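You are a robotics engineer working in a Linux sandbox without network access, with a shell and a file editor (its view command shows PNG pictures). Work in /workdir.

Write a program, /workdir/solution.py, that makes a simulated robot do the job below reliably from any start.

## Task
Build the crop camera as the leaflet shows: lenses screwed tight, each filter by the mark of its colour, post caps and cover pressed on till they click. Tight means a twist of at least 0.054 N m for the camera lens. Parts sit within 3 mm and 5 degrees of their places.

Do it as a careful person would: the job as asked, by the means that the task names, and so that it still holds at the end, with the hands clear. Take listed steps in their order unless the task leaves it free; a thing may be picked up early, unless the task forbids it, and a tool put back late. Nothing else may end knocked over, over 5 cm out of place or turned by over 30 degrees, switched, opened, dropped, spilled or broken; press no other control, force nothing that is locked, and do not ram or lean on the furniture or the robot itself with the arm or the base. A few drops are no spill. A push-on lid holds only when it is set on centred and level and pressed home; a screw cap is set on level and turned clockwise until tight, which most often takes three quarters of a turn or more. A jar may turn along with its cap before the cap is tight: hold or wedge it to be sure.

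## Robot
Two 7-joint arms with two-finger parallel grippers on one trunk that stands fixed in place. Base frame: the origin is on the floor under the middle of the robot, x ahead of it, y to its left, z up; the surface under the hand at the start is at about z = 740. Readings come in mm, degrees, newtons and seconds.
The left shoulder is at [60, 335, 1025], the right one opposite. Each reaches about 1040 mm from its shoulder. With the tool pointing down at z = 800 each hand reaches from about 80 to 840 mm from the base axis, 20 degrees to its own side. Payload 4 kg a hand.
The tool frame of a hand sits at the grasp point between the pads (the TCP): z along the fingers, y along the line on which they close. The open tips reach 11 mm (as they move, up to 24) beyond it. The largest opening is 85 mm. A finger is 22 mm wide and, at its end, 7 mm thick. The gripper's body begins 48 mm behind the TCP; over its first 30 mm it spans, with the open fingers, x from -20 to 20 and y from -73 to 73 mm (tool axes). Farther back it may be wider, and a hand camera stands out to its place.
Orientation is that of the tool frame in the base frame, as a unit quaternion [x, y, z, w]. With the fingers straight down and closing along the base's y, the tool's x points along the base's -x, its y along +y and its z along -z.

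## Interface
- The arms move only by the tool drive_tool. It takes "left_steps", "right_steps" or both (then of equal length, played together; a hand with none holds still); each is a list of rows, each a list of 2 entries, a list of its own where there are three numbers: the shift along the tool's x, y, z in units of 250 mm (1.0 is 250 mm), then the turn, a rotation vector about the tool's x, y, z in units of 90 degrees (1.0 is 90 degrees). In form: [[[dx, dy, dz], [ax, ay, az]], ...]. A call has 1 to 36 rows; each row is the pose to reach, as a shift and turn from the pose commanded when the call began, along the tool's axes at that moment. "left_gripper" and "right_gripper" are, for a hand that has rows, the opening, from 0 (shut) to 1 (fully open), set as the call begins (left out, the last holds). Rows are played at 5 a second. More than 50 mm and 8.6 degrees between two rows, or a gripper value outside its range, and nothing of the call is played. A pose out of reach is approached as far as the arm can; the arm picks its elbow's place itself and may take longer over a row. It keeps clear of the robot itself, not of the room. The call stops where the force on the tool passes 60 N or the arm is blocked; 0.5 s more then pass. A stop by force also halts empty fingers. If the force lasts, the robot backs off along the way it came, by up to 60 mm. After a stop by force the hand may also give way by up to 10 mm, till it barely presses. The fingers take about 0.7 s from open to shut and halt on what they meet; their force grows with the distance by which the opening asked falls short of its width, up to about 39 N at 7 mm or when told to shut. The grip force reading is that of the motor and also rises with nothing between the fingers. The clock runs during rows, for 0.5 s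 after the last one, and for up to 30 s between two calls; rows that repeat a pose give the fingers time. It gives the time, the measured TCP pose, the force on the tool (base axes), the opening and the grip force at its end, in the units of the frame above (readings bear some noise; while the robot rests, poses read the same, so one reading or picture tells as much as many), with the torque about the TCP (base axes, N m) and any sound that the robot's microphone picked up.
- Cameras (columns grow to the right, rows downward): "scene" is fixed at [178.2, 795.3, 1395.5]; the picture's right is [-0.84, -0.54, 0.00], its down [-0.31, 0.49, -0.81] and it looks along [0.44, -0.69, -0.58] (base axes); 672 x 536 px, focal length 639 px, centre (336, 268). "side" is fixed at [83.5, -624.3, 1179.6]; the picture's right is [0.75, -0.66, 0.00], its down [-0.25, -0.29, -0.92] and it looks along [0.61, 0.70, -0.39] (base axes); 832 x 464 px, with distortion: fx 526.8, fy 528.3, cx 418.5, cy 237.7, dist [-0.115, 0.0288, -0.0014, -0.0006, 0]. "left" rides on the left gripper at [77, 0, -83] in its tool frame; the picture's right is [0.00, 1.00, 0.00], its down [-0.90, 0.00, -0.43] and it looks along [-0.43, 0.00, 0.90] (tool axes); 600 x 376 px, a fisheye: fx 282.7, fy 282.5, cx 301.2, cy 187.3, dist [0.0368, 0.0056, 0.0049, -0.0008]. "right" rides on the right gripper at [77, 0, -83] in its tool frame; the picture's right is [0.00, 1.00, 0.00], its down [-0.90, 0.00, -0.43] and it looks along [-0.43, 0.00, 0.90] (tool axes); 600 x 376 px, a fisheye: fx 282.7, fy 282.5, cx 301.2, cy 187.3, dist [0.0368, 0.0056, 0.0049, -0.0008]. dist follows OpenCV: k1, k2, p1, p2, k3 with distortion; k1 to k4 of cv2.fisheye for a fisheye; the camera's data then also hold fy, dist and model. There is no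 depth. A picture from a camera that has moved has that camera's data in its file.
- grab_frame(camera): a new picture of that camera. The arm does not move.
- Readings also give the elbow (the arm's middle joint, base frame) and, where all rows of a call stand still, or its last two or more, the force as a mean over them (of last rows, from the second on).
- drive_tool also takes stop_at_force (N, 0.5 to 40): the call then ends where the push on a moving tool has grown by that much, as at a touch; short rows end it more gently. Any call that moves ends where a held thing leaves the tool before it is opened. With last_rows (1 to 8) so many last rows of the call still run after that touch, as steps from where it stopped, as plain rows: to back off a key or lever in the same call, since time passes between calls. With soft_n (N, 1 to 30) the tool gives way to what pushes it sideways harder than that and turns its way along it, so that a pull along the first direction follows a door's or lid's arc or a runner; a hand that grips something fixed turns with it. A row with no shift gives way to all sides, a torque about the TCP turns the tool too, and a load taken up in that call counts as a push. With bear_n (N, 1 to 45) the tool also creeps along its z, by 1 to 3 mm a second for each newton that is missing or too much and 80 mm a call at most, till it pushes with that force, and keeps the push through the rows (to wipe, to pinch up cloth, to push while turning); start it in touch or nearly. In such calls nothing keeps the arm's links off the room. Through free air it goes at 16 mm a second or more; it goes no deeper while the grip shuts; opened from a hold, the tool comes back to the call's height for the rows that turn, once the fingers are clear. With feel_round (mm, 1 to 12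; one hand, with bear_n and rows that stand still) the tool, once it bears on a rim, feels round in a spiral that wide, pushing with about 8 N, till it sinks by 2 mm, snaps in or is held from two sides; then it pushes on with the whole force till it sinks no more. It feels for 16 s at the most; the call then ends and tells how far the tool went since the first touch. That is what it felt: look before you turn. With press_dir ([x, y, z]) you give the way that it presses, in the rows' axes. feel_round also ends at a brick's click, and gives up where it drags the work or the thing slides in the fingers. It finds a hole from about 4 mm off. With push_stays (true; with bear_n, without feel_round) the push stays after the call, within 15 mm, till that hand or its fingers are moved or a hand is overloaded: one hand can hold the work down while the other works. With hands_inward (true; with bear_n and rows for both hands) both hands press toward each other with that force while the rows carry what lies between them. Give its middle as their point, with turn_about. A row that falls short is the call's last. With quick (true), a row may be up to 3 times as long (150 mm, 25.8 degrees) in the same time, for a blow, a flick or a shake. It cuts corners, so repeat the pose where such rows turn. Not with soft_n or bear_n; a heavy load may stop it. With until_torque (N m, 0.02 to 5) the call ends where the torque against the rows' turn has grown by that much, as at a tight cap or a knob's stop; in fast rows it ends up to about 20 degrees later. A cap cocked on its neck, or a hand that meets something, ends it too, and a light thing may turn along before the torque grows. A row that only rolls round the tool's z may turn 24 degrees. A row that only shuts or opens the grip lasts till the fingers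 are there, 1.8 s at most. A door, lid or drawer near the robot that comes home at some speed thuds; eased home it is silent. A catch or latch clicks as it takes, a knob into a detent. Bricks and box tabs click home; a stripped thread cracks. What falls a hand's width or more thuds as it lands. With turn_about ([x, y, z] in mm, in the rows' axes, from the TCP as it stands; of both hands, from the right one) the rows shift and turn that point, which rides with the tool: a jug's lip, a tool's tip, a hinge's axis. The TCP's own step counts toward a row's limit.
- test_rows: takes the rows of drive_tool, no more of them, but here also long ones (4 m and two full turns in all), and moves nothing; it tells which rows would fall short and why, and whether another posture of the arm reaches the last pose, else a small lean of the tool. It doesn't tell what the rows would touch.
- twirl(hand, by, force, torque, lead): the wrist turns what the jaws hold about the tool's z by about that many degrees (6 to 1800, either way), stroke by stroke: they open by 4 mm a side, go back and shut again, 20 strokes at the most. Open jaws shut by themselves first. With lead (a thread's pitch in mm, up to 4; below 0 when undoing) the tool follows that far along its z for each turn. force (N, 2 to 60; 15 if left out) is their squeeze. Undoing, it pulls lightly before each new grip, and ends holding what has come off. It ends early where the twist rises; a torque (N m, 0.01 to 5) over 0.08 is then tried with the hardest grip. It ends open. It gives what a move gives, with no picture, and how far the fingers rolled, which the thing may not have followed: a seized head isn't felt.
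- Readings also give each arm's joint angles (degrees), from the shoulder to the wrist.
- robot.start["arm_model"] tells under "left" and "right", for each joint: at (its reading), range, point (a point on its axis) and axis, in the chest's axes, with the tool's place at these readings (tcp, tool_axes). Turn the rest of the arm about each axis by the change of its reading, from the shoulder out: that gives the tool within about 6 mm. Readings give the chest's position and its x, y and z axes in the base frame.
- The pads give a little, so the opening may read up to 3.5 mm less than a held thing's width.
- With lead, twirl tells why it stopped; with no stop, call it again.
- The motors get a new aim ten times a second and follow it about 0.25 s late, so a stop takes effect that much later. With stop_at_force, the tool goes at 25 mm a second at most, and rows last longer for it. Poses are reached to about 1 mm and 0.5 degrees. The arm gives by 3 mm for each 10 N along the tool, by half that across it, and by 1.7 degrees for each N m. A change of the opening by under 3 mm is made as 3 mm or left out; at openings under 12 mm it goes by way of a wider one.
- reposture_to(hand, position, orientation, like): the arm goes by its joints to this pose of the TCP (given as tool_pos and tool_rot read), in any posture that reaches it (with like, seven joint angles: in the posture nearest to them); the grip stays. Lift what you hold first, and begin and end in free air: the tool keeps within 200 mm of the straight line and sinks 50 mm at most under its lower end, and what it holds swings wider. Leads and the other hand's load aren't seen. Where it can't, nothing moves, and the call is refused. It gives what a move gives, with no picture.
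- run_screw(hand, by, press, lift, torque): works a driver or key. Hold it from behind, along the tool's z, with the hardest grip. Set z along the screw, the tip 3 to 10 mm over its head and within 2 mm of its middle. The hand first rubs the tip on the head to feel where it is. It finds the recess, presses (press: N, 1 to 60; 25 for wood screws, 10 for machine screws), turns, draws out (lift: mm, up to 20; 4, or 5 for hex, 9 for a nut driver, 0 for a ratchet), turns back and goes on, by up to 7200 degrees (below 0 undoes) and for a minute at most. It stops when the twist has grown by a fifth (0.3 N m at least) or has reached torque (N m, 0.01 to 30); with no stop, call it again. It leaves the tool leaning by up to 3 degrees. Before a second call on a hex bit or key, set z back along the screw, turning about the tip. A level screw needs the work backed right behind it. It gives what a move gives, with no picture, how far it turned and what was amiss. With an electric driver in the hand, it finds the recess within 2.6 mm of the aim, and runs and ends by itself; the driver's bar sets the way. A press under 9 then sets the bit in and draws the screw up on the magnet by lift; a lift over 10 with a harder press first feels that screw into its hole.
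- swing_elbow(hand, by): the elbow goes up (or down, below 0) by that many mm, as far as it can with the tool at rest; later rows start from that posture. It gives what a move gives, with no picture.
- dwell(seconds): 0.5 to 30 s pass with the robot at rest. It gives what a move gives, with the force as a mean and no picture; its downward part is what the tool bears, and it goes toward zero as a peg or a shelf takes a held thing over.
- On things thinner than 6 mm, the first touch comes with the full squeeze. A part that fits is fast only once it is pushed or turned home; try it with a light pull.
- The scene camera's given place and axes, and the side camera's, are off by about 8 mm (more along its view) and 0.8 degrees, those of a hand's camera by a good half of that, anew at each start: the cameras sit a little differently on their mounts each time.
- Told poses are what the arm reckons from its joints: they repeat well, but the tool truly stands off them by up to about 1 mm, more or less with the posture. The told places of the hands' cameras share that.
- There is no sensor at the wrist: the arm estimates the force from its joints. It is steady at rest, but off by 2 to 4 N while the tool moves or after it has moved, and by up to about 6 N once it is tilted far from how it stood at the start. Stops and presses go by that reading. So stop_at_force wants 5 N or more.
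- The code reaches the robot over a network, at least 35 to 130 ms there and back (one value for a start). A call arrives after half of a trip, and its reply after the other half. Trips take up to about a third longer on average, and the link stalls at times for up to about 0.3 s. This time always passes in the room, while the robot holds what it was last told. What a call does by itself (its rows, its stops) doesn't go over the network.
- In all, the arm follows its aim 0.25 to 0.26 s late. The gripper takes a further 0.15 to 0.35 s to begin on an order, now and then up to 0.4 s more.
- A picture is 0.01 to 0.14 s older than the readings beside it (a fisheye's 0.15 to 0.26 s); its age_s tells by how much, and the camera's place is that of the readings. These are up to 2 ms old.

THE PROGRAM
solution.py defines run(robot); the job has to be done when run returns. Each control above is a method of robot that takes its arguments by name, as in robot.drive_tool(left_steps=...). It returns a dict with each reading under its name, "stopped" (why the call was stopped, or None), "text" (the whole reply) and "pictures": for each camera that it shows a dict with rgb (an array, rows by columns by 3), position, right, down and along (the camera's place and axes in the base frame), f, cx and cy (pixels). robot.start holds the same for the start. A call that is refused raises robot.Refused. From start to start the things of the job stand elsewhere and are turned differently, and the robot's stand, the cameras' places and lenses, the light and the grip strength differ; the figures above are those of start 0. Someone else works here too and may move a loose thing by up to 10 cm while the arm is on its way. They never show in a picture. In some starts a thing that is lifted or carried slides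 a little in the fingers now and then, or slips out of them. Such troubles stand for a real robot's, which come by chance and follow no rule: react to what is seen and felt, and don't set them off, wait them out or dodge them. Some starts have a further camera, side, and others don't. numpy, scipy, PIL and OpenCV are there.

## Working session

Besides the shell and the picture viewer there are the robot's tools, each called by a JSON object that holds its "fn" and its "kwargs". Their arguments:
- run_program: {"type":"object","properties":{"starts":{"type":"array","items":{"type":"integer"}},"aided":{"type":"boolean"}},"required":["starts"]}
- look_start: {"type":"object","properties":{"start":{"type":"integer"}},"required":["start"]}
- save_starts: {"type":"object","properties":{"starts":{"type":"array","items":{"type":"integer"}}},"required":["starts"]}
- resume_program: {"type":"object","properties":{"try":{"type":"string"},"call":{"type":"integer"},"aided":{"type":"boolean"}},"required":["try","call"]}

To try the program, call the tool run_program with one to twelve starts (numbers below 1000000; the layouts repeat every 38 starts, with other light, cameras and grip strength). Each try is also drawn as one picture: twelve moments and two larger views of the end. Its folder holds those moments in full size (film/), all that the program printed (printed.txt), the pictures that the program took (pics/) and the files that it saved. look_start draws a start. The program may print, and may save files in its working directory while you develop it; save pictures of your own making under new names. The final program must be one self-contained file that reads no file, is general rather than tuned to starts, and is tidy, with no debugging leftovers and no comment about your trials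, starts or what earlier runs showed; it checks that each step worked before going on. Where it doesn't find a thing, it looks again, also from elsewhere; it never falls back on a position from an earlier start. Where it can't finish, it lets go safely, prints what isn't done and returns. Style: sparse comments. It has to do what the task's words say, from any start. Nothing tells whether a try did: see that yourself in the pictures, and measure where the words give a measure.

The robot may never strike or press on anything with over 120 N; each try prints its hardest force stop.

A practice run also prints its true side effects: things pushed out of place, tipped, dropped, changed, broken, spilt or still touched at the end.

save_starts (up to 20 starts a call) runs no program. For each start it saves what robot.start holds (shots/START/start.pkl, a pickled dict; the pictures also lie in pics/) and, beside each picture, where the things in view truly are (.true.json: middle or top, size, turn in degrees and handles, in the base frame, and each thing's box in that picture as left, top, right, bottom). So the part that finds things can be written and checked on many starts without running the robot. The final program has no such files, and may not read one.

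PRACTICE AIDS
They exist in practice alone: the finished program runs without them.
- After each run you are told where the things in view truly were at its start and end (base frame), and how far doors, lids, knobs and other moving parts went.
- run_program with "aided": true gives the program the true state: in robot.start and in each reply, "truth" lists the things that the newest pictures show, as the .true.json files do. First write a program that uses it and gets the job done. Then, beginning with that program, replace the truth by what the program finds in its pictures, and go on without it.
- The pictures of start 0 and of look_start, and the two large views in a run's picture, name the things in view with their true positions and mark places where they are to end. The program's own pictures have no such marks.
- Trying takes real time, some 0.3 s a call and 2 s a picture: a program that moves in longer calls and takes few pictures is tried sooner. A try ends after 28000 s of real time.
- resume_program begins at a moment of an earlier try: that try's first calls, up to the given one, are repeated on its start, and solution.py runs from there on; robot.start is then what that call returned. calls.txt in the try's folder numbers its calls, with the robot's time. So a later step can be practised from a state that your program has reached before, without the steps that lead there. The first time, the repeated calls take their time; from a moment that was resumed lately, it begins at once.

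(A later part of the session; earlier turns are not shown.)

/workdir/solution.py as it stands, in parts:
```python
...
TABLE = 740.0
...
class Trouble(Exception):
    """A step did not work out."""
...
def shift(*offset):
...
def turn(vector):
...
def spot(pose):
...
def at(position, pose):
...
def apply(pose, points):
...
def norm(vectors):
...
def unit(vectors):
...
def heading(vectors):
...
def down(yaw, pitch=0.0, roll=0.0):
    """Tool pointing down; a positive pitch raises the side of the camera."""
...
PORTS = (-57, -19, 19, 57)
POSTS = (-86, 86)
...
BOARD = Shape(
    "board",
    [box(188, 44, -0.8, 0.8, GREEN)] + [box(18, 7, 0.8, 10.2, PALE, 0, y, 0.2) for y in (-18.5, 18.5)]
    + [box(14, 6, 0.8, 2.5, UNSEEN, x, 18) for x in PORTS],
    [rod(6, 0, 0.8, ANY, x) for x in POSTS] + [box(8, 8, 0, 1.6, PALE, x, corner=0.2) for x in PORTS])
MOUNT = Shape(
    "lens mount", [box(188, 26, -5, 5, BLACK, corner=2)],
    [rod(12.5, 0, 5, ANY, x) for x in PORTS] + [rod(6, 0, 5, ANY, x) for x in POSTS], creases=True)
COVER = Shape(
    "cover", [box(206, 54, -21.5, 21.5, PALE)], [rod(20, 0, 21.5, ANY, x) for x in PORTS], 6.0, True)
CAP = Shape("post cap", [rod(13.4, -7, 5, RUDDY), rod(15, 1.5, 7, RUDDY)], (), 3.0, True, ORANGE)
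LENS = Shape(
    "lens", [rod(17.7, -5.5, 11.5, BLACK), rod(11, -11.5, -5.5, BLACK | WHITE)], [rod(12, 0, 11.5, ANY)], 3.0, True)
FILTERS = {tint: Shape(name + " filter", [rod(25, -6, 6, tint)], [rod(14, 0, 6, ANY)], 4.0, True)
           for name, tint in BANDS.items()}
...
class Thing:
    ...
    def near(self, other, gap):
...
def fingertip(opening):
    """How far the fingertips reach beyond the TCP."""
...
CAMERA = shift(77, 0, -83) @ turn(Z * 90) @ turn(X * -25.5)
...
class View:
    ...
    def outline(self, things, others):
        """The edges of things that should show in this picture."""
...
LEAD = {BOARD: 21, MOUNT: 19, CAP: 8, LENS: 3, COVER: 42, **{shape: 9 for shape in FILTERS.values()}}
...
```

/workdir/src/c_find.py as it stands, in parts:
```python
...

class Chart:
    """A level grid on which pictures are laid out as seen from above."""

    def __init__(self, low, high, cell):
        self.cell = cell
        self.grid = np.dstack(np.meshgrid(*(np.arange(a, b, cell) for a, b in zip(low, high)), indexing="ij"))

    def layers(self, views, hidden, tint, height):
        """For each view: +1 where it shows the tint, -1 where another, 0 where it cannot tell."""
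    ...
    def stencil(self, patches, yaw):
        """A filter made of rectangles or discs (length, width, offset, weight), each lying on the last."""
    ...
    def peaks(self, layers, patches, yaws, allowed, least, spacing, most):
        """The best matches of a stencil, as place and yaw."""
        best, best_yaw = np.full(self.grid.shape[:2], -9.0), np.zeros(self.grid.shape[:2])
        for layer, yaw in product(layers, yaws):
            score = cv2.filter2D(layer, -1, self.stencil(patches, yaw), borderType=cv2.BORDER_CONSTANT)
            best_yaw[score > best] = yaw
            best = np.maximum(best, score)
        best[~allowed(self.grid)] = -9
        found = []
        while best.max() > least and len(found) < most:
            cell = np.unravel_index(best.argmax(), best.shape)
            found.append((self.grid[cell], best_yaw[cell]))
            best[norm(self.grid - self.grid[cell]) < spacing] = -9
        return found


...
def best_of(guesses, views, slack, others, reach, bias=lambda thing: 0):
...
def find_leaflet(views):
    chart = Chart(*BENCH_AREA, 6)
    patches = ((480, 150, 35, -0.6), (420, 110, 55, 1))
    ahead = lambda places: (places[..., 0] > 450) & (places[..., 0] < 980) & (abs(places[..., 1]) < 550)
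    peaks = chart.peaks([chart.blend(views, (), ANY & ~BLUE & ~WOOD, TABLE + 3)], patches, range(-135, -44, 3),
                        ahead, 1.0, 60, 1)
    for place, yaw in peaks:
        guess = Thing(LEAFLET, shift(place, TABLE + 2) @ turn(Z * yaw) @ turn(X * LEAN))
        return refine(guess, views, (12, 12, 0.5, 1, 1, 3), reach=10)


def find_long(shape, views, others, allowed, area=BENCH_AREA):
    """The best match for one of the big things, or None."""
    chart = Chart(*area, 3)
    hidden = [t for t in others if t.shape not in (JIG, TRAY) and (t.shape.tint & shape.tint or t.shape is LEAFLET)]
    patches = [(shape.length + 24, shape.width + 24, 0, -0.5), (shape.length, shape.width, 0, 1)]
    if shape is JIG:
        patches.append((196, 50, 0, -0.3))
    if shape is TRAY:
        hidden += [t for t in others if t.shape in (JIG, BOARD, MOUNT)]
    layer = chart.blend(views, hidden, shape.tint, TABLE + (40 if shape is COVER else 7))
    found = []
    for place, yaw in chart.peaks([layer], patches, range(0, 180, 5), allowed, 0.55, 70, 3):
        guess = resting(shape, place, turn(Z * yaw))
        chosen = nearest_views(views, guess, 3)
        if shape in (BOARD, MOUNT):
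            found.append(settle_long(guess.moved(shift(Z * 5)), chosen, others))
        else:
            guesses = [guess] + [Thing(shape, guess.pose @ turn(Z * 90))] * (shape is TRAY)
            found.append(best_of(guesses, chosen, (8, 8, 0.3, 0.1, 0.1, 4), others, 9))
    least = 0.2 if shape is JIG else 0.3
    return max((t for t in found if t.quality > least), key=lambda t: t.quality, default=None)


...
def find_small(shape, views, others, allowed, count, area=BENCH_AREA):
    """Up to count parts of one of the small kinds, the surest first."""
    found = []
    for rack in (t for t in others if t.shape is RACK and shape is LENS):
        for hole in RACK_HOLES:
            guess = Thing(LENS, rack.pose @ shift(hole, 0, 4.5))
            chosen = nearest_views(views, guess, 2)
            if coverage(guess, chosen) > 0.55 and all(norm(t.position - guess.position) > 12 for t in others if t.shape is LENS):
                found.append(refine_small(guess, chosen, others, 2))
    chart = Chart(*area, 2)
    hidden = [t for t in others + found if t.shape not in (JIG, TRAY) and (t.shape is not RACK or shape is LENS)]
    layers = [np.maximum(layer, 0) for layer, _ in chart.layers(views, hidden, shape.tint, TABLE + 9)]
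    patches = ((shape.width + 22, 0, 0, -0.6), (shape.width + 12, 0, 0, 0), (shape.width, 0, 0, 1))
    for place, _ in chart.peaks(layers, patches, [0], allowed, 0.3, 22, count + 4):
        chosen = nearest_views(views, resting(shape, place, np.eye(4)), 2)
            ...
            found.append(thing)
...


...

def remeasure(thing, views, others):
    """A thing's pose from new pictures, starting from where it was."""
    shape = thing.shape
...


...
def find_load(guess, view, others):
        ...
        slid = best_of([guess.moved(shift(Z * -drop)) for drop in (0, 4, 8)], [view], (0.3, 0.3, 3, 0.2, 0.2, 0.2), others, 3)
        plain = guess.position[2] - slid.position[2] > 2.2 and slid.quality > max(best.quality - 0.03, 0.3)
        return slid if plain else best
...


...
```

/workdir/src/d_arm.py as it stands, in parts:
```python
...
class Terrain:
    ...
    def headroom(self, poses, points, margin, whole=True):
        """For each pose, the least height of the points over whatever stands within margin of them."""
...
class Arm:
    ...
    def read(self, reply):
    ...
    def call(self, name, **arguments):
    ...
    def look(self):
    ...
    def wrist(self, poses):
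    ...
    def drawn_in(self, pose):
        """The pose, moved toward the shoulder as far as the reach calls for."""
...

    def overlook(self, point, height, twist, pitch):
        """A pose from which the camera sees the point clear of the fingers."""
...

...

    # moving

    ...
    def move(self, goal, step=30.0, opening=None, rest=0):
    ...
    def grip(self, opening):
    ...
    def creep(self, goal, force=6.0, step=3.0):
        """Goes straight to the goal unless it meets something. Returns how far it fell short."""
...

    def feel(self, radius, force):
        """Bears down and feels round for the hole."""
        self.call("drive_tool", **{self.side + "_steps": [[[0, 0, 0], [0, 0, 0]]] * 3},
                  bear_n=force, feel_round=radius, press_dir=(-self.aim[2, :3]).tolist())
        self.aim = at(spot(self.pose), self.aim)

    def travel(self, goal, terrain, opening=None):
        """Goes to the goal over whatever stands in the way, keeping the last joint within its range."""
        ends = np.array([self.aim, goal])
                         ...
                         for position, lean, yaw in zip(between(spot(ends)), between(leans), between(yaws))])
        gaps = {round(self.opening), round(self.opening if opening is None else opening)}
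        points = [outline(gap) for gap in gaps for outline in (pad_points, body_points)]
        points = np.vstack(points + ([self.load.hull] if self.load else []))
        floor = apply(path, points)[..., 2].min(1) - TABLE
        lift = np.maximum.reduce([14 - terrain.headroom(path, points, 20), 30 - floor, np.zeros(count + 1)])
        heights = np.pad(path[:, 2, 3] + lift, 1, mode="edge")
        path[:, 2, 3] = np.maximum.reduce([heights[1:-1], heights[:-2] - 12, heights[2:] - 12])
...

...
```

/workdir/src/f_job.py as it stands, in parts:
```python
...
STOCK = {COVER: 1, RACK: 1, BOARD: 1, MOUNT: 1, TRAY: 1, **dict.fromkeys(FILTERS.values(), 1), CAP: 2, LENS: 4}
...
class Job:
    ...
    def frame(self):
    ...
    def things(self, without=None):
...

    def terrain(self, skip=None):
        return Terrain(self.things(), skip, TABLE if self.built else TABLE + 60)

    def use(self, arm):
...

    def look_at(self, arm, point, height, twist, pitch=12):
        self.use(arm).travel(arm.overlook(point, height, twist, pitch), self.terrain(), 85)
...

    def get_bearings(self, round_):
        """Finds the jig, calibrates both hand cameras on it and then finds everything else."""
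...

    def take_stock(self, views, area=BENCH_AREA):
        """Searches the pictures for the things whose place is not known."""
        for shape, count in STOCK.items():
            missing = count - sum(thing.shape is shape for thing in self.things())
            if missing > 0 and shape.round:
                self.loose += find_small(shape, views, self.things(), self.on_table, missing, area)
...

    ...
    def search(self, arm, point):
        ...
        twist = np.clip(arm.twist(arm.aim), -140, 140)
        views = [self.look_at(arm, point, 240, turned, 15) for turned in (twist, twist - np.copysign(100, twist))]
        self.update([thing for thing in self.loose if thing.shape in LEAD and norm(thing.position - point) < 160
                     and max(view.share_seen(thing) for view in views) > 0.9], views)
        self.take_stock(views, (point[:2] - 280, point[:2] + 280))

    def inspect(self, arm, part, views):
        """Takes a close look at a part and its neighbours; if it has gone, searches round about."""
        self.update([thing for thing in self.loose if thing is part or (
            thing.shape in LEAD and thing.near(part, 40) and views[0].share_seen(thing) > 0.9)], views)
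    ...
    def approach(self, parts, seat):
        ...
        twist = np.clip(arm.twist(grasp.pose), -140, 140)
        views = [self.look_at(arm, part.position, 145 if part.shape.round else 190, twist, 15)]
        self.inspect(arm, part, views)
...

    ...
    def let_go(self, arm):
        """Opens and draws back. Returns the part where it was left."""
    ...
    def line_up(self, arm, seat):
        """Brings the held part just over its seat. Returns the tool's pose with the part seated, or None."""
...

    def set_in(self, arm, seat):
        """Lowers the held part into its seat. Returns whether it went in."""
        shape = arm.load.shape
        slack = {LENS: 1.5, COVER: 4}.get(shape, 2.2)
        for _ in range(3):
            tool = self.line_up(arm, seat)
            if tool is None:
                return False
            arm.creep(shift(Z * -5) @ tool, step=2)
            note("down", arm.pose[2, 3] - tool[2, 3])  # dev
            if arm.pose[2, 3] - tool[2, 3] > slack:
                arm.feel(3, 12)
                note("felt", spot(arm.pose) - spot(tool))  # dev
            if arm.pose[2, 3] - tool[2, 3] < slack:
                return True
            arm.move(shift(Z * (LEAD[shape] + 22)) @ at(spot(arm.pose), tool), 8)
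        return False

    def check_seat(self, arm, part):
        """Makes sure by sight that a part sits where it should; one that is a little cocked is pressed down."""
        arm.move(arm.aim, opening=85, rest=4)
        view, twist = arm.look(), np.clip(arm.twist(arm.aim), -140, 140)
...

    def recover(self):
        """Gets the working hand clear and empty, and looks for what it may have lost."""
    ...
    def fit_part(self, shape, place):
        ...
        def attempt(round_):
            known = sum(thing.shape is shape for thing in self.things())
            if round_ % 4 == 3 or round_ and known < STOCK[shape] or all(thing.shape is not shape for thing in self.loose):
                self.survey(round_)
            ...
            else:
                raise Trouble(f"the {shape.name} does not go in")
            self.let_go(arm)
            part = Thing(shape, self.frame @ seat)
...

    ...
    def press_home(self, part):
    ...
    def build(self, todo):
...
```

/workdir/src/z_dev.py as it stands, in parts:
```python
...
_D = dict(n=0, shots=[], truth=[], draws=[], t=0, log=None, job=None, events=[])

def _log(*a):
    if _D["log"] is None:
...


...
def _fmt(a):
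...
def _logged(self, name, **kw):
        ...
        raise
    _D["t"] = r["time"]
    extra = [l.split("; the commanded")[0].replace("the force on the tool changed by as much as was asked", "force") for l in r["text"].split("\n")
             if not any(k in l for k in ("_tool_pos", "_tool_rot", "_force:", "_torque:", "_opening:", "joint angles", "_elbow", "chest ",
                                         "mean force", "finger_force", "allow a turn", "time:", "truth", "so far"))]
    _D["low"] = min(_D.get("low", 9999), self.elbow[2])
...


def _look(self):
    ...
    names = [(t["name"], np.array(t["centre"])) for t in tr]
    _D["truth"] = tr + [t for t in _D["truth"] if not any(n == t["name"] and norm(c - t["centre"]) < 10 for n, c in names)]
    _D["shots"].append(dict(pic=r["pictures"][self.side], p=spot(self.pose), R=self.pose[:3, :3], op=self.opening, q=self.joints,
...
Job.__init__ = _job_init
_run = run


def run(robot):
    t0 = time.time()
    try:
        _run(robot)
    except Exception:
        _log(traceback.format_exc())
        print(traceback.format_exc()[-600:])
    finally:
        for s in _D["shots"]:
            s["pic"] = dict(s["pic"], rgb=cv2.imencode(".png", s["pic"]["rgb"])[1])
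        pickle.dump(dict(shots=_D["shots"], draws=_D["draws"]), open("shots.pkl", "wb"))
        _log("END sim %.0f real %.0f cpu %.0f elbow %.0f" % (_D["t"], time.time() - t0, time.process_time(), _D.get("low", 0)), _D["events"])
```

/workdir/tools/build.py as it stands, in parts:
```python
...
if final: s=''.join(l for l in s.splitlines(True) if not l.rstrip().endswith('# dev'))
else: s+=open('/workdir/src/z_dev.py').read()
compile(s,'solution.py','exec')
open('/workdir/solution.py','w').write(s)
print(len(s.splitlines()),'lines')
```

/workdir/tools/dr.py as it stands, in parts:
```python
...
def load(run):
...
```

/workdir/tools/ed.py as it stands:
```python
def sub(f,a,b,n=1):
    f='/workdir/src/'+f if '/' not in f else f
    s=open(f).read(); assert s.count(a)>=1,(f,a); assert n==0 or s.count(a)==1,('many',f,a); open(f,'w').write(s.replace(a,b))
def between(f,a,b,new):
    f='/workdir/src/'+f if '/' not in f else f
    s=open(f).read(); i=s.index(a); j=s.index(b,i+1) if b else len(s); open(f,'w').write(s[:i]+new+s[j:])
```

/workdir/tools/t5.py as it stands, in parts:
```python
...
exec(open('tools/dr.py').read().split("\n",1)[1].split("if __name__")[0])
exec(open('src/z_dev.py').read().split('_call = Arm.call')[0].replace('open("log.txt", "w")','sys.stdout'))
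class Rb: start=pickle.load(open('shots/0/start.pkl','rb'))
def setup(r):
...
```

View /workdir/v/a.png

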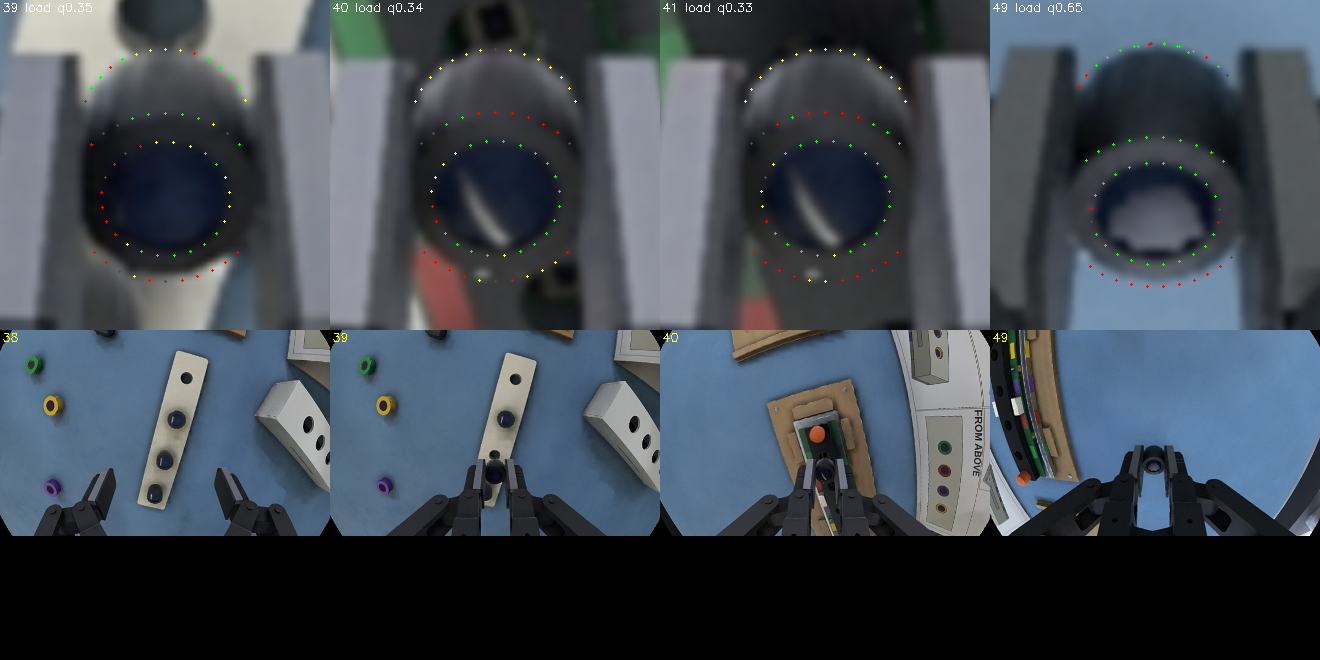

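```bash
cd /workdir && cat > /tmp/e6.py <<'EOF'
exec(open('tools/ed.py').read())
sub('c_find.py','> 2.2 and slid.quality > max(best.quality - 0.03, 0.3)','> 2.5 and slid.quality > max(best.quality, 0.3)')
between('d_arm.py','    def overlook(','    # moving','''    def leaning(self, pose, pivot):
        """The pose, tipped about a point toward the shoulder as far as the reach calls for."""
        axis = np.cross(Z, unit((self.shoulder - pivot) * (1, 1, 0)))
        poses = shift(pivot) @ np.array([turn(axis * lean) for lean in np.arange(0, 25, 0.5)]) @ shift(-pivot) @ pose
        return poses[np.append(norm(self.wrist(poses[:-1]) + Z * 10) < self.REACH, True).argmax()]

    def overlook(self, point, height, twist, terrain):
        """A pose from which the camera sees the point clear of the fingers."""
        attitude = down(heading(point - self.shoulder) + 180 + twist, 14)
        sight = (attitude @ CAMERA @ turn(X * 12))[:3, 2]
        pose = self.drawn_in(self.leaning(at(point + sight * height / sight[2] - spot(attitude @ CAMERA), attitude), point))
        return self.drawn_in(shift(Z * self.lift(pose[None], terrain, 85)) @ pose)

    def upright(self, tip, twist, opening):
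        """The most upright pose within reach that has the fingertips at tip."""
        return self.leaning(at(tip + Z * fingertip(opening), down(heading(self.shoulder - tip) + twist)), tip)

    def lift(self, poses, terrain, opening):
        """How far each pose must be raised for the hand and its load to be well clear of everything."""
        gaps = {round(self.opening), round(self.opening if opening is None else opening)}
        points = [outline(gap) for gap in gaps for outline in (pad_points, body_points)]
        points = np.vstack(points + ([self.load.hull] if self.load else []))
        floor = apply(poses, points)[..., 2].min(1) - TABLE
        return np.maximum(14 - terrain.headroom(poses, points, 20), 30 - floor).clip(0)

''')
between('d_arm.py','        gaps = {round(self.opening), round(self.opening if opening is None else opening)}\n        points = [outline(gap) for gap in gaps for outline in (pad_points, body_points)]\n        points = np.vstack(points + ([self.load.hull] if self.load else []))\n        floor = apply(path','        heights = np.pad(','''        lift = self.lift(path, terrain, opening)
''')
between('d_arm.py','    def feel(','    def travel(','''    def feel(self, radius, force):
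        """Bears down and feels round for the hole. Returns whether the load sank in or is held from two sides."""
        reply = self.call("drive_tool", **{self.side + "_steps": [[[0, 0, 0], [0, 0, 0]]] * 3},
                          bear_n=force, feel_round=radius, press_dir=(-self.aim[2, :3]).tolist())
        self.aim = at(spot(self.pose), self.aim)
        return "it sank" in reply["text"]

''')
between('f_job.py','    def look_at(','    def get_bearings(','''    def look_at(self, arm, point, height, twist):
        terrain = self.terrain()
        self.use(arm).travel(arm.overlook(point, height, twist, terrain), terrain, 85)
        return arm.look()

''')
sub('f_job.py','self.look_at(arm, point, 240, turned, 15)','self.look_at(arm, point, 240, turned)')
sub('f_job.py','145 if part.shape.round else 190, twist, 15)','145 if part.shape.round else 190, twist)')
between('f_job.py','    def set_in(','    def check_seat(','''    def set_in(self, arm, seat):
        """Lowers the held part into its seat, unless the grip does not allow that."""
        shape = arm.load.shape
        slack = {LENS: 0.7, COVER: 3}.get(shape, 2.2)
        for _ in range(3):
            tool = self.line_up(arm, seat)
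            if tool is None:
                return False
            for force in (6, 11):
                arm.creep(shift(Z * -5) @ tool, force, 2)
                note("down", arm.pose[2, 3] - tool[2, 3])  # dev
                if arm.pose[2, 3] - tool[2, 3] < slack:
                    return True
            caught = arm.feel(3, 12)
            note("felt", spot(arm.pose) - spot(tool))  # dev
            if arm.pose[2, 3] - tool[2, 3] < (5 if caught else slack):
                return True
            arm.move(shift(Z * (LEAD[shape] + 22)) @ at(spot(arm.pose), tool), 8)
        raise Trouble(f"the {shape.name} does not go in")

''')
sub('f_job.py','''                raise Trouble(f"the {shape.name} does not go in")
            self.let_go(arm)''','''                raise Trouble(f"no grip is found that brings the {shape.name} to its place")
            self.let_go(arm)''')
sub('c_find.py','''        found = []
        while best.max() > least and len(found) < most:
            cell = np.unravel_index(best.argmax(), best.shape)
            found.append((self.grid[cell], best_yaw[cell]))
''','''        found = []
        while best.max() > least and len(found) < most:
            cell = np.unravel_index(best.argmax(), best.shape)
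            found.append(Peak(self.grid[cell], best_yaw[cell], best[cell]))
''')
sub('c_find.py','''class Chart:''','''Peak = namedtuple("Peak", "place yaw score")


class Chart:''')
sub('c_find.py','"""The best matches of a stencil, as place and yaw."""','"""The best matches of a stencil."""')
sub('c_find.py','for place, yaw in peaks:','for place, yaw, _ in peaks:')
sub('c_find.py','for place, yaw in chart.peaks(','for place, yaw, _ in chart.peaks(')
sub('c_find.py','for place, _ in chart.peaks(','for place, _, _ in chart.peaks(')
sub('c_find.py','''def remeasure(''','''def find_fallen(shape, views, others, point):
    """A part that has come to rest near the point at any height and slant, as on top of the work; or None."""
    chart = Chart(point[:2] - 120, point[:2] + 120, 2)
    hidden = [t for t in others if t.shape.round and t.shape.tint & shape.tint]
    if shape.round:
        patches, yaws = ((shape.width + 14, 0, 0, -0.5), (shape.width, 0, 0, 1)), [0]
        attitudes = [turn(Z * yaw) @ turn(Y * tilt) for tilt, count in ((0, 1), (40, 6), (90, 8), (140, 6), (180, 1))
                     for yaw in np.arange(count) * 360 / count]
    else:
        patches, yaws = ((shape.length + 24, shape.width + 24, 0, -0.5), (shape.length, shape.width, 0, 1)), range(0, 180, 5)
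        attitudes = [turn(Y * pitch) @ turn(X * roll) for pitch in (-9, 0, 9) for roll in (-40, -20, 0, 20, 40)]
    peaks = []
    for height in TABLE + np.arange(14, 70, 7):
        layer = np.mean([np.maximum(layer, 0) for layer, _ in chart.layers(views, hidden, shape.tint, height)], 0)
        peaks += [(peak, height) for peak in chart.peaks([layer], patches, yaws, lambda grid: grid[..., 0] > 0, 0.25, 14, 3)]
    starts = []
    for peak, height in sorted(peaks, key=lambda pair: -pair[0].score):
        start = shift(peak.place, height) @ turn(Z * peak.yaw)
        if all(norm(spot(start) - spot(other)) > 14 for other in starts):
            starts.append(start)
    best = None
    for start in starts[:4]:
        slack = (5, 5, 5, 15, 15, 15) if shape.round else (8, 8, 8, 12, 6, 4)
        found = best_of([Thing(shape, start @ attitude) for attitude in attitudes], views, slack, others, 6)
        found = remeasure(found, views, others)
        if found.quality > (best.quality if best else 0.25):
            best = found
    return best


def remeasure(''')
sub('f_job.py','''        self.take_stock(views, (point[:2] - 280, point[:2] + 280))
''','''        self.take_stock(views, (point[:2] - 280, point[:2] + 280))
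        for shape in (shape for shape in LEAD if self.missing(shape) and self.built[0].near(Thing(shape, shift(point)), 60)):
            self.loose += [thing for thing in [find_fallen(shape, views, self.things(), point)] if thing]
            note("fallen", self.loose[-1], views=views)  # dev
''')
sub('f_job.py','''        for shape, count in STOCK.items():
            missing = count - sum(thing.shape is shape for thing in self.things())
''','''        for shape in STOCK:
            missing = self.missing(shape)
''')
sub('f_job.py','''    def terrain(self, skip=None):''','''    def missing(self, shape):
        return STOCK[shape] - sum(thing.shape is shape for thing in self.things())

    def terrain(self, skip=None):''')
sub('f_job.py','''            known = sum(thing.shape is shape for thing in self.things())
            if round_ % 4 == 3 or round_ and known < STOCK[shape] or all(''','''            if round_ % 4 == 3 or round_ and self.missing(shape) or all(''')
s=open('src/z_dev.py').read()
s=s.replace('''    _D["t"] = r["time"]
''','''    _D["t"] = r["time"]
    if r["time"] > LIMIT:
        raise RuntimeError("time limit")
''').replace('''def _log(*a):''','''LIMIT = 1700
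DROPS = False


def _log(*a):''')
s=s.replace('''_run = run
''','''_run = run
_drive, _fit_part = Arm.drive, Job.fit_part


def _dropping(self, poses, opening=None, **options):
    names = [f.name for f in traceback.extract_stack()]
    if _D.get("drop") and self.load and names[-3:-1] == ["line_up", "travel"] and "put_down" not in names:
        left = norm(spot(np.array(poses)) - spot(poses[-1]))
        k = int(np.argmax(left <= _D.pop("drop")))
        if k > 1:
            _drive(self, poses[:k - 1])
        _drive(self, poses[max(k - 1, 0):k + 2], self.opening + 15)
        self.grip(0)
        raise Trouble("DROP " + self.load.shape.name)
    return _drive(self, poses, opening, **options)


def _fit_dropping(self, shape, place):
    rng = _D.setdefault("rng", np.random.default_rng(int(abs(self.frame[:2, 3].sum() * 1000))))
    if rng.random() < (DROPS[0] if shape.round else DROPS[1]):
        _D["drop"] = rng.uniform(1, 70)
    return _fit_part(self, shape, place)


def _collect(self, todo):
    self.persist(self.get_bearings, 4)
    steps = [(BOARD, 0), (MOUNT, 0)] + [(CAP, p) for p in POSTS] + [(LENS, p) for p in PORTS] + list(zip(FILTERS.values(), PORTS)) + [(COVER, 0)]
    persist = self.persist
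    self.persist = lambda step, tries: persist(step, min(tries, 4))
    for shape, place in steps:
        try:
            part = self.fit_part(shape, place)
            if shape in (CAP, COVER):
                self.press_home(part)
        except Trouble as e:
            note("TROUBLE", "SKIPPED " + shape.name)
            if shape in (BOARD, MOUNT):
                return
            self.recover()


if DROPS:
    Arm.drive, Job.fit_part, Job.build = _dropping, _fit_dropping, _collect
''')
s=s.replace('''    _D["truth"] = tr + [t for t in _D["truth"] if not any(n == t["name"] and norm(c - t["centre"]) < 10 for n, c in names)]''','''    _D["truth"] = tr''')
open('src/z_dev.py','w').write(s)
s=open('tools/build.py').read()
s=s.replace("else: s+=open('/workdir/src/z_dev.py').read()","""else:
    s+=open('/workdir/src/z_dev.py').read()
    for a in sys.argv[1:]:
        import re;s=re.sub(r'(?m)^%s = .*$'%a.split('=')[0],a.replace('=',' = ',1),s)""")
open('tools/build.py','w').write(s)
EOF
python3 /tmp/e6.py && python3 tools/build.py "DROPS=(1,0.15)" LIMIT=1500 && grep -n "^DROPS\|^LIMIT" solution.py && python3 - <<'EOF'
import pickle,glob
exec(open('/workdir/tools/t5.py').read().split("\nif __name__")[0])
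note=lambda *a,**k:None
job,V,T=setup('018_start21');job.take_stock(V);a=job.arms[0];ter=job.terrain()
for p in ((577,-298,749),(610,0,749),(600,70,749)):
    for tw in(-100,0,100): print(_fmt(a.overlook(np.array(p,float),145,tw,ter)))
print(_fmt(a.upright(np.array([710,-130,790.]),30,18)),_fmt(a.upright(np.array([610,130,790.]),30,18)))
t0=time.time();print(_fmt(find_fallen(CAP,V[6:8],[t for t in job.things() if t.shape is not CAP],np.array([541.,-88,740]))),time.time()-t0)
t0=time.time();print(_fmt(find_fallen(MOUNT,V[0:3],[t for t in job.things() if t.shape is not MOUNT],np.array([391.,210,740]))),time.time()-t0)
EOF
```

```text
1878 lines
1728:LIMIT = 1500
1729:DROPS = (1,0.15)
[615.2,-257.8,798.8 yaw 27 tilt 23 roll -20]
[541.6,-254.7,794.8 yaw 129 tilt 14 roll 0]
[530.0,-327.4,798.8 yaw -128 tilt 23 roll 20]
[646.9,42.0,813.1 yaw 49 tilt 14 roll 0]
[562.3,29.1,811.3 yaw 149 tilt 14 roll 0]
[589.7,-52.1,813.1 yaw -111 tilt 14 roll 0]
[633.0,115.1,794.8 yaw 54 tilt 14 roll 0]
[549.8,94.6,794.8 yaw 154 tilt 14 roll 0]
[584.5,16.3,794.8 yaw -106 tilt 14 roll 0]
[705.6,-126.8,813.5 yaw 174 tilt 13 roll 6] [610.0,130.0,814.1 yaw -170 tilt 0 roll 0]
<post cap q0.84 541.6,-87.6,748.6 t2 y45 | ERR 0.6,0.4,1.6 t0 y-121> 2.0398731231689453
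<lens mount q0.72 391.6,209.9,744.9 t0 y109 | ERR 0.6,-0.1,-0.1 t0 y-71> 2.8508856296539307
```

{"fn": "run_program", "kwargs": {"starts": [7,9,12,13,17,19,26,29], "aided": true}}

```text
start 7: the program ran to its end; ended at 1500 s after 751 calls; force stops 0; side effects: none; picture: runs/019_start7/film.png
truly, at the start (base frame, mm): four-sensor board middle [621.0, 280.0, 753.0], turned -167.0 degrees; lens mount middle [779.0, 405.0, 753.0], turned -76.0 degrees; band filter middle [549.0, -129.0, 746.0], turned -114.0 degrees; band filter middle [521.0, -2.0, 746.0], turned 121.0 degrees; band filter middle [440.0, -136.0, 746.0], turned -108.0 degrees; band filter middle [590.0, -53.0, 746.0], turned -164.0 degrees; camera lens middle [630.0, -114.0, 749.0], turned -179.0 degrees; camera lens middle [710.0, -153.0, 754.0], turned -90.0 degrees; camera lens middle [710.0, -198.0, 754.0], turned -90.0 degrees; camera lens middle [705.0, -338.0, 749.0], turned -124.0 degrees; post cap middle [645.0, 195.0, 747.0], turned 162.0 degrees; post cap middle [705.0, -47.0, 747.0], turned 117.0 degrees; camera cover middle [783.0, -139.0, 762.0], turned -82.0 degrees; camera back middle [710.0, 100.0, 767.0], turned -90.0 degrees
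truly, at the end (base frame, mm): four-sensor board middle [710.0, 100.0, 770.0], turned -90.0 degrees; lens mount middle [709.0, 99.0, 772.0], turned -90.0 degrees; band filter middle [708.0, 155.0, 783.0], turned -74.0 degrees; band filter middle [709.0, 118.0, 795.0], turned 81.0 degrees; band filter middle [608.0, 30.0, 753.0], turned 180.0 degrees; band filter middle [590.0, -53.0, 746.0], turned -164.0 degrees; camera lens middle [717.0, 96.0, 787.0], turned -100.0 degrees; camera lens middle [710.0, 42.0, 785.0], turned -125.0 degrees; camera lens middle [709.0, 118.0, 785.0], turned -129.0 degrees; camera lens middle [713.0, 75.0, 785.0], turned -109.0 degrees; post cap middle [646.0, 148.0, 747.0], turned -51.0 degrees; post cap middle [710.0, 185.0, 784.0], turned 138.0 degrees; camera cover middle [525.0, 149.0, 762.0], turned 60.0 degrees
^^^^^^^^^^^^^^^^^^^^^
  File "solution.py", line 1836, in _dropping
    return _drive(self, poses, opening, **options)
  File "solution.py", line 979, in drive
    if self.play(np.stack([spot(steps) / 250, turns / 90], 1)[:count].tolist(), poses[count - 1], options):
       ~~~~~~~~~^^^^^^^^^^^^^^^^^^^^^^^^^^^^^^^^^^^^^^^^^^^^^^^^^^^^^^^^^^^^^^^^^^^^^^^^^^^^^^^^^^^^^^^^^^
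  File "solution.py", line 962, in play
    reply = self.call("drive_tool", **{self.side + "_steps": rows}, **options)
  File "solution.py", line 1788, in _logged
    raise RuntimeError("time limit")
RuntimeError: time limit

start 9: the program ran to its end; ended at 1500 s after 746 calls; force stops 0; side effects: none; picture: runs/019_start9/film.png
truly, at the start (base frame, mm): four-sensor board middle [446.0, 24.0, 745.0], turned -102.0 degrees; lens mount middle [452.0, 292.0, 747.0], turned 154.0 degrees; band filter middle [418.0, -216.0, 746.0], turned 172.0 degrees; band filter middle [483.0, -183.0, 746.0], turned -112.0 degrees; band filter middle [391.0, -306.0, 746.0], turned -163.0 degrees; band filter middle [323.0, -195.0, 746.0], turned -2.0 degrees; camera lens middle [574.0, -212.0, 749.0], turned 134.0 degrees; camera lens middle [551.0, -158.0, 749.0], turned -67.0 degrees; camera lens middle [610.0, -298.0, 754.0], turned -90.0 degrees; camera lens middle [618.0, -432.0, 749.0], turned -72.0 degrees; post cap middle [546.0, -92.0, 747.0], turned -146.0 degrees; post cap middle [378.0, -103.0, 747.0], turned 82.0 degrees; camera cover middle [770.0, -317.0, 762.0], turned 131.0 degrees; camera back middle [610.0, 0.0, 767.0], turned -90.0 degrees
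truly, at the end (base frame, mm): four-sensor board middle [610.0, -1.0, 770.0], turned -90.0 degrees; lens mount middle [610.0, -1.0, 772.0], turned 90.0 degrees; band filter middle [336.0, -265.0, 746.0], turned 171.0 degrees; band filter middle [611.0, 18.0, 791.0], turned 53.0 degrees; band filter middle [391.0, -306.0, 746.0], turned -163.0 degrees; band filter middle [323.0, -195.0, 746.0], turned -2.0 degrees; camera lens middle [610.0, -20.0, 785.0], turned -148.0 degrees; camera lens middle [611.0, -58.0, 785.0], turned -31.0 degrees; camera lens middle [610.0, 18.0, 782.0], turned -77.0 degrees; camera lens middle [611.0, 56.0, 784.0], turned -15.0 degrees; post cap middle [610.0, -87.0, 784.0], turned 156.0 degrees; post cap middle [610.0, 85.0, 784.0], turned 177.0 degrees; camera cover middle [626.0, -12.0, 796.0], turned 90.0 degrees; camera back middle [610.0, -1.0, 767.0], turned -90.0 degrees; camera leaflet middle [830.0, 150.0, 873.0], turned -96.0 degrees
^^^^^^^^^^^^^^^^^^^^^
  File "solution.py", line 1836, in _dropping
    return _drive(self, poses, opening, **options)
  File "solution.py", line 979, in drive
    if self.play(np.stack([spot(steps) / 250, turns / 90], 1)[:count].tolist(), poses[count - 1], options):
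       ~~~~~~~~~^^^^^^^^^^^^^^^^^^^^^^^^^^^^^^^^^^^^^^^^^^^^^^^^^^^^^^^^^^^^^^^^^^^^^^^^^^^^^^^^^^^^^^^^^^
  File "solution.py", line 962, in play
    reply = self.call("drive_tool", **{self.side + "_steps": rows}, **options)
  File "solution.py", line 1788, in _logged
    raise RuntimeError("time limit")
RuntimeError: time limit

start 12: the program ran to its end; ended at 1508 s after 807 calls; force stops 0; side effects: cc cover is still touched; picture: runs/019_start12/film.png
truly, at the start (base frame, mm): four-sensor board middle [579.0, 300.0, 753.0], turned -153.0 degrees; lens mount middle [720.0, 445.0, 757.0], turned 98.0 degrees; band filter middle [487.0, -230.0, 746.0], turned -139.0 degrees; band filter middle [571.0, 3.0, 746.0], turned 69.0 degrees; band filter middle [559.0, -318.0, 746.0], turned -85.0 degrees; band filter middle [466.0, -62.0, 746.0], turned 38.0 degrees; camera lens middle [634.0, -99.0, 749.0], turned 32.0 degrees; camera lens middle [710.0, -153.0, 754.0], turned -90.0 degrees; camera lens middle [710.0, -198.0, 754.0], turned -90.0 degrees; camera lens middle [651.0, -263.0, 749.0], turned 17.0 degrees; post cap middle [636.0, 22.0, 747.0], turned 154.0 degrees; post cap middle [642.0, 135.0, 747.0], turned 36.0 degrees; camera cover middle [865.0, -134.0, 762.0], turned -104.0 degrees; camera back middle [710.0, 100.0, 767.0], turned -90.0 degrees
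truly, at the end (base frame, mm): four-sensor board middle [710.0, 100.0, 770.0], turned -90.0 degrees; lens mount middle [709.0, 99.0, 772.0], turned -90.0 degrees; band filter middle [709.0, 156.0, 794.0], turned -17.0 degrees; band filter middle [708.0, 118.0, 794.0], turned 44.0 degrees; band filter middle [594.0, 57.0, 746.0], turned 118.0 degrees; band filter middle [576.0, 95.0, 746.0], turned -98.0 degrees; camera lens middle [832.0, 80.0, 749.0], turned -86.0 degrees; camera lens middle [859.0, 197.0, 749.0], turned 41.0 degrees; camera lens middle [709.0, 156.0, 785.0], turned -47.0 degrees; camera lens middle [709.0, 118.0, 785.0], turned -140.0 degrees; post cap middle [465.0, 197.0, 747.0], turned -44.0 degrees; post cap middle [710.0, 13.0, 784.0], turned 102.0 degrees; camera cover middle [709.0, 105.0, 821.0], turned -91.0 degrees; camera back middle [710.0, 99.0, 767.0], turned -90.0 degrees; camera leaflet middle [965.0, 246.0, 873.0], turned -80.0 degrees
^^^^^^^^^^^^^^^^^^^^^
  File "solution.py", line 1563, in persist
    return step(round_)
  File "solution.py", line 1582, in attempt
    if self.set_in(arm, seat):
       ~~~~~~~~~~~^^^^^^^^^^^
  File "solution.py", line 1516, in set_in
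    caught = arm.feel(3, 12)
  File "solution.py", line 1008, in feel
    reply = self.call("drive_tool", **{self.side + "_steps": [[[0, 0, 0], [0, 0, 0]]] * 3},
                      bear_n=force, feel_round=radius, press_dir=(-self.aim[2, :3]).tolist())
  File "solution.py", line 1788, in _logged
    raise RuntimeError("time limit")
RuntimeError: time limit

start 13: the program ran to its end; ended at 1394 s after 778 calls; force stops 0; side effects: none; picture: runs/019_start13/film.png
truly, at the start (base frame, mm): four-sensor board middle [412.0, 273.0, 745.0], turned 91.0 degrees; lens mount middle [601.0, 385.0, 754.0], turned 9.0 degrees; band filter middle [520.0, -210.0, 746.0], turned -80.0 degrees; band filter middle [437.0, 36.0, 746.0], turned 121.0 degrees; band filter middle [600.0, -298.0, 746.0], turned 131.0 degrees; band filter middle [527.0, -122.0, 746.0], turned -7.0 degrees; camera lens middle [606.0, -18.0, 749.0], turned 106.0 degrees; camera lens middle [610.0, -103.0, 754.0], turned -90.0 degrees; camera lens middle [576.0, -219.0, 749.0], turned -106.0 degrees; camera lens middle [713.0, -201.0, 749.0], turned 64.0 degrees; post cap middle [476.0, 192.0, 747.0], turned 79.0 degrees; post cap middle [535.0, 117.0, 747.0], turned -144.0 degrees; camera cover middle [807.0, -165.0, 762.0], turned 78.0 degrees; camera back middle [610.0, 150.0, 767.0], turned -90.0 degrees; camera leaflet middle [861.0, 317.0, 873.0], turned -80.0 degrees
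truly, at the end (base frame, mm): four-sensor board middle [611.0, 150.0, 770.0], turned -90.0 degrees; lens mount middle [611.0, 149.0, 772.0], turned -90.0 degrees; band filter middle [611.0, 206.0, 794.0], turned -100.0 degrees; band filter middle [611.0, 168.0, 794.0], turned 161.0 degrees; band filter middle [611.0, 130.0, 794.0], turned -8.0 degrees; band filter middle [611.0, 91.0, 794.0], turned 108.0 degrees; camera lens middle [611.0, 92.0, 785.0], turned 168.0 degrees; camera lens middle [611.0, 130.0, 785.0], turned -70.0 degrees; camera lens middle [611.0, 168.0, 785.0], turned 109.0 degrees; camera lens middle [611.0, 206.0, 785.0], turned -80.0 degrees; post cap middle [610.0, 235.0, 784.0], turned 89.0 degrees; post cap middle [610.0, 63.0, 784.0], turned 111.0 degrees; camera cover middle [611.0, 150.0, 781.0], turned 90.0 degrees

start 17: the program ran to its end; ended at 1501 s after 818 calls; force stops 0; side effects: cc filter2 on the floor; cc filter3 is still touched; cc cover is still touched; picture: runs/019_start17/film.png
truly, at the start (base frame, mm): four-sensor board middle [362.0, 110.0, 745.0], turned 151.0 degrees; lens mount middle [685.0, 212.0, 749.0], turned -52.0 degrees; band filter middle [506.0, -293.0, 746.0], turned -30.0 degrees; band filter middle [442.0, -93.0, 746.0], turned -174.0 degrees; band filter middle [427.0, -358.0, 746.0], turned 49.0 degrees; band filter middle [371.0, -164.0, 746.0], turned 41.0 degrees; camera lens middle [555.0, -280.0, 749.0], turned 38.0 degrees; camera lens middle [610.0, -303.0, 754.0], turned -90.0 degrees; camera lens middle [578.0, -408.0, 749.0], turned -60.0 degrees; camera lens middle [475.0, -358.0, 749.0], turned -2.0 degrees; post cap middle [548.0, 91.0, 747.0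], turned 146.0 degrees; post cap middle [539.0, -103.0, 747.0], turned -53.0 degrees; camera cover middle [698.0, -238.0, 762.0], turned -87.0 degrees; camera back middle [610.0, -50.0, 767.0], turned -90.0 degrees; camera leaflet middle [896.0, -18.0, 873.0], turned -92.0 degrees
truly, at the end (base frame, mm): 
^^^^^^^^^^^^^^^^^^^^^
  File "solution.py", line 1836, in _dropping
    return _drive(self, poses, opening, **options)
  File "solution.py", line 979, in drive
    if self.play(np.stack([spot(steps) / 250, turns / 90], 1)[:count].tolist(), poses[count - 1], options):
       ~~~~~~~~~^^^^^^^^^^^^^^^^^^^^^^^^^^^^^^^^^^^^^^^^^^^^^^^^^^^^^^^^^^^^^^^^^^^^^^^^^^^^^^^^^^^^^^^^^^
  File "solution.py", line 962, in play
    reply = self.call("drive_tool", **{self.side + "_steps": rows}, **options)
  File "solution.py", line 1788, in _logged
    raise RuntimeError("time limit")
RuntimeError: time limit

start 19: the program ran to its end; ended at 1503 s after 801 calls; force stops 0; side effects: none; picture: runs/019_start19/film.png
truly, at the start (base frame, mm): four-sensor board middle [641.0, 339.0, 756.0], turned -102.0 degrees; lens mount middle [498.0, 284.0, 745.0], turned 59.0 degrees; band filter middle [502.0, -159.0, 746.0], turned 36.0 degrees; band filter middle [719.0, -196.0, 746.0], turned -72.0 degrees; band filter middle [658.0, -417.0, 746.0], turned 48.0 degrees; band filter middle [495.0, -254.0, 746.0], turned 139.0 degrees; camera lens middle [566.0, -65.0, 749.0], turned -166.0 degrees; camera lens middle [660.0, -252.0, 754.0], turned -90.0 degrees; camera lens middle [660.0, -297.0, 754.0], turned -90.0 degrees; camera lens middle [616.0, -199.0, 749.0], turned -48.0 degrees; post cap middle [513.0, 67.0, 747.0], turned -81.0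 degrees; post cap middle [523.0, 124.0, 747.0], turned -59.0 degrees; camera cover middle [825.0, -304.0, 762.0], turned -64.0 degrees; camera back middle [660.0, 0.0, 767.0], turned -90.0 degrees
truly, at the end (base frame, mm): four-sensor board middle [661.0, 0.0, 770.0], turned -90.0 degrees; lens mount middle [660.0, 0.0, 772.0], turned 90.0 degrees; band filter middle [660.0, 56.0, 794.0], turned -92.0 degrees; band filter middle [660.0, 19.0, 793.0], turned -164.0 degrees; band filter middle [660.0, -20.0, 793.0], turned -107.0 degrees; band filter middle [660.0, -57.0, 794.0], turned -170.0 degrees; camera lens middle [660.0, 19.0, 785.0], turned 78.0 degrees; camera lens middle [660.0, -57.0, 785.0], turned -72.0 degrees; camera lens middle [660.0, 57.0, 785.0], turned -34.0 degrees; camera lens middle [660.0, -19.0, 785.0], turned 143.0 degrees; post cap middle [660.0, -86.0, 784.0], turned 33.0 degrees; post cap middle [660.0, 86.0, 784.0], turned -49.0 degrees; camera cover middle [661.0, 0.0, 781.0], turned 90.0 degrees; camera back middle [660.0, 0.0, 767.0], turned -90.0 degrees; camera leaflet middle [954.0, 63.0, 873.0], turned -102.0 degrees
^^^^^^^^^^^^^^^^^^^^^
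  File "solution.py", line 1836, in _dropping
    return _drive(self, poses, opening, **options)
  File "solution.py", line 979, in drive
    if self.play(np.stack([spot(steps) / 250, turns / 90], 1)[:count].tolist(), poses[count - 1], options):
       ~~~~~~~~~^^^^^^^^^^^^^^^^^^^^^^^^^^^^^^^^^^^^^^^^^^^^^^^^^^^^^^^^^^^^^^^^^^^^^^^^^^^^^^^^^^^^^^^^^^
  File "solution.py", line 962, in play
    reply = self.call("drive_tool", **{self.side + "_steps": rows}, **options)
  File "solution.py", line 1788, in _logged
    raise RuntimeError("time limit")
RuntimeError: time limit

start 26: the program ran to its end; ended at 1191 s after 677 calls; force stops 0; side effects: none; picture: runs/019_start26/film.png
truly, at the start (base frame, mm): four-sensor board middle [404.0, 258.0, 745.0], turned -32.0 degrees; lens mount middle [811.0, 445.0, 745.0], turned 100.0 degrees; band filter middle [396.0, -221.0, 746.0], turned -43.0 degrees; band filter middle [532.0, 0.0, 746.0], turned -178.0 degrees; band filter middle [448.0, -254.0, 746.0], turned 6.0 degrees; band filter middle [438.0, -72.0, 746.0], turned -81.0 degrees; camera lens middle [596.0, -54.0, 749.0], turned -147.0 degrees; camera lens middle [610.0, -153.0, 754.0], turned -90.0 degrees; camera lens middle [574.0, -218.0, 749.0], turned -65.0 degrees; camera lens middle [575.0, -259.0, 749.0], turned -50.0 degrees; post cap middle [499.0, 140.0, 747.0], turned 76.0 degrees; post cap middle [543.0, 130.0, 747.0], turned 115.0 degrees; camera cover middle [707.0, -247.0, 762.0], turned 87.0 degrees; camera back middle [610.0, 100.0, 767.0], turned -90.0 degrees; camera leaflet middle [885.0, 105.0, 873.0], turned -81.0 degrees
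truly, at the end (base frame, mm): four-sensor board middle [611.0, 99.0, 770.0], turned -90.0 degrees; lens mount middle [611.0, 99.0, 772.0], turned 90.0 degrees; band filter middle [612.0, 156.0, 794.0], turned -31.0 degrees; band filter middle [611.0, 118.0, 794.0], turned -53.0 degrees; band filter middle [611.0, 80.0, 794.0], turned -42.0 degrees; band filter middle [612.0, 41.0, 783.0], turned -118.0 degrees; camera lens middle [611.0, 80.0, 785.0], turned -85.0 degrees; camera lens middle [611.0, 156.0, 785.0], turned 50.0 degrees; camera lens middle [611.0, 118.0, 785.0], turned -67.0 degrees; camera lens middle [676.0, 30.0, 749.0], turned -152.0 degrees; post cap middle [610.0, 13.0, 784.0], turned -64.0 degrees; post cap middle [610.0, 185.0, 784.0], turned 117.0 degrees; camera cover middle [612.0, 103.0, 781.0], turned 91.0 degrees

start 29: the program ran to its end; ended at 1504 s after 769 calls; force stops 0; side effects: cc filter1 on the floor; cc filter3 on the floor; picture: runs/019_start29/film.png
truly, at the start (base frame, mm): four-sensor board middle [457.0, 175.0, 745.0], turned 127.0 degrees; lens mount middle [516.0, 404.0, 745.0], turned -81.0 degrees; band filter middle [599.0, -138.0, 746.0], turned 125.0 degrees; band filter middle [446.0, -76.0, 746.0], turned -33.0 degrees; band filter middle [576.0, -304.0, 746.0], turned -102.0 degrees; band filter middle [505.0, -165.0, 746.0], turned -100.0 degrees; camera lens middle [627.0, -51.0, 749.0], turned -71.0 degrees; camera lens middle [782.0, 6.0, 749.0], turned -89.0 degrees; camera lens middle [627.0, -209.0, 749.0], turned -64.0 degrees; camera lens middle [660.0, -243.0, 754.0], turned -90.0 degrees; post cap middle [494.0, 58.0, 747.0], turned 4.0 degrees; post cap middle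 [533.0, 41.0, 747.0], turned 88.0 degrees; camera cover middle [775.0, -196.0, 762.0], turned -107.0 degrees; camera back middle [660.0, 100.0, 767.0], turned -90.0 degrees
truly, at the end (base frame, mm): four-sensor board middle [660.0, 99.0, 770.0], turned -90.0 degrees; lens mount middle [660.0, 99.0, 772.0], turned -90.0 degrees; band filter middle [282.0, 285.0, 753.0], turned 125.0 degrees; band filter middle [-1565.0, 1586.0, 13.0], turned 157.0 degrees; band filter middle [660.0, 80.0, 794.0], turned 18.0 degrees; band filter middle [-76.0, 946.0, 6.0], turned -48.0 degrees; camera lens middle [729.0, -9.0, 749.0], turned -127.0 degrees; camera lens middle [659.0, 156.0, 785.0], turned -137.0 degrees; camera lens middle [660.0, 80.0, 785.0], turned 13.0 degrees; camera lens middle [659.0, 132.0, 786.0], turned -99.0 degrees; post cap middle [660.0, 185.0, 784.0], turned 23.0 degrees; post cap middle [660.0, 13.0, 784.0], turned 69.0 degrees; camera cover middle [775.0, -196.0, 762.0], turned -107.0 degrees; camera back middle [660.0, 99.0, 767.0], turned -90.0 degrees
^^^^^^^^^^^^^^^^^^^^^
  File "solution.py", line 1836, in _dropping
    return _drive(self, poses, opening, **options)
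  File "solution.py", line 979, in drive
    if self.play(np.stack([spot(steps) / 250, turns / 90], 1)[:count].tolist(), poses[count - 1], options):
       ~~~~~~~~~^^^^^^^^^^^^^^^^^^^^^^^^^^^^^^^^^^^^^^^^^^^^^^^^^^^^^^^^^^^^^^^^^^^^^^^^^^^^^^^^^^^^^^^^^^
  File "solution.py", line 962, in play
    reply = self.call("drive_tool", **{self.side + "_steps": rows}, **options)
  File "solution.py", line 1788, in _logged
    raise RuntimeError("time limit")
RuntimeError: time limit
```

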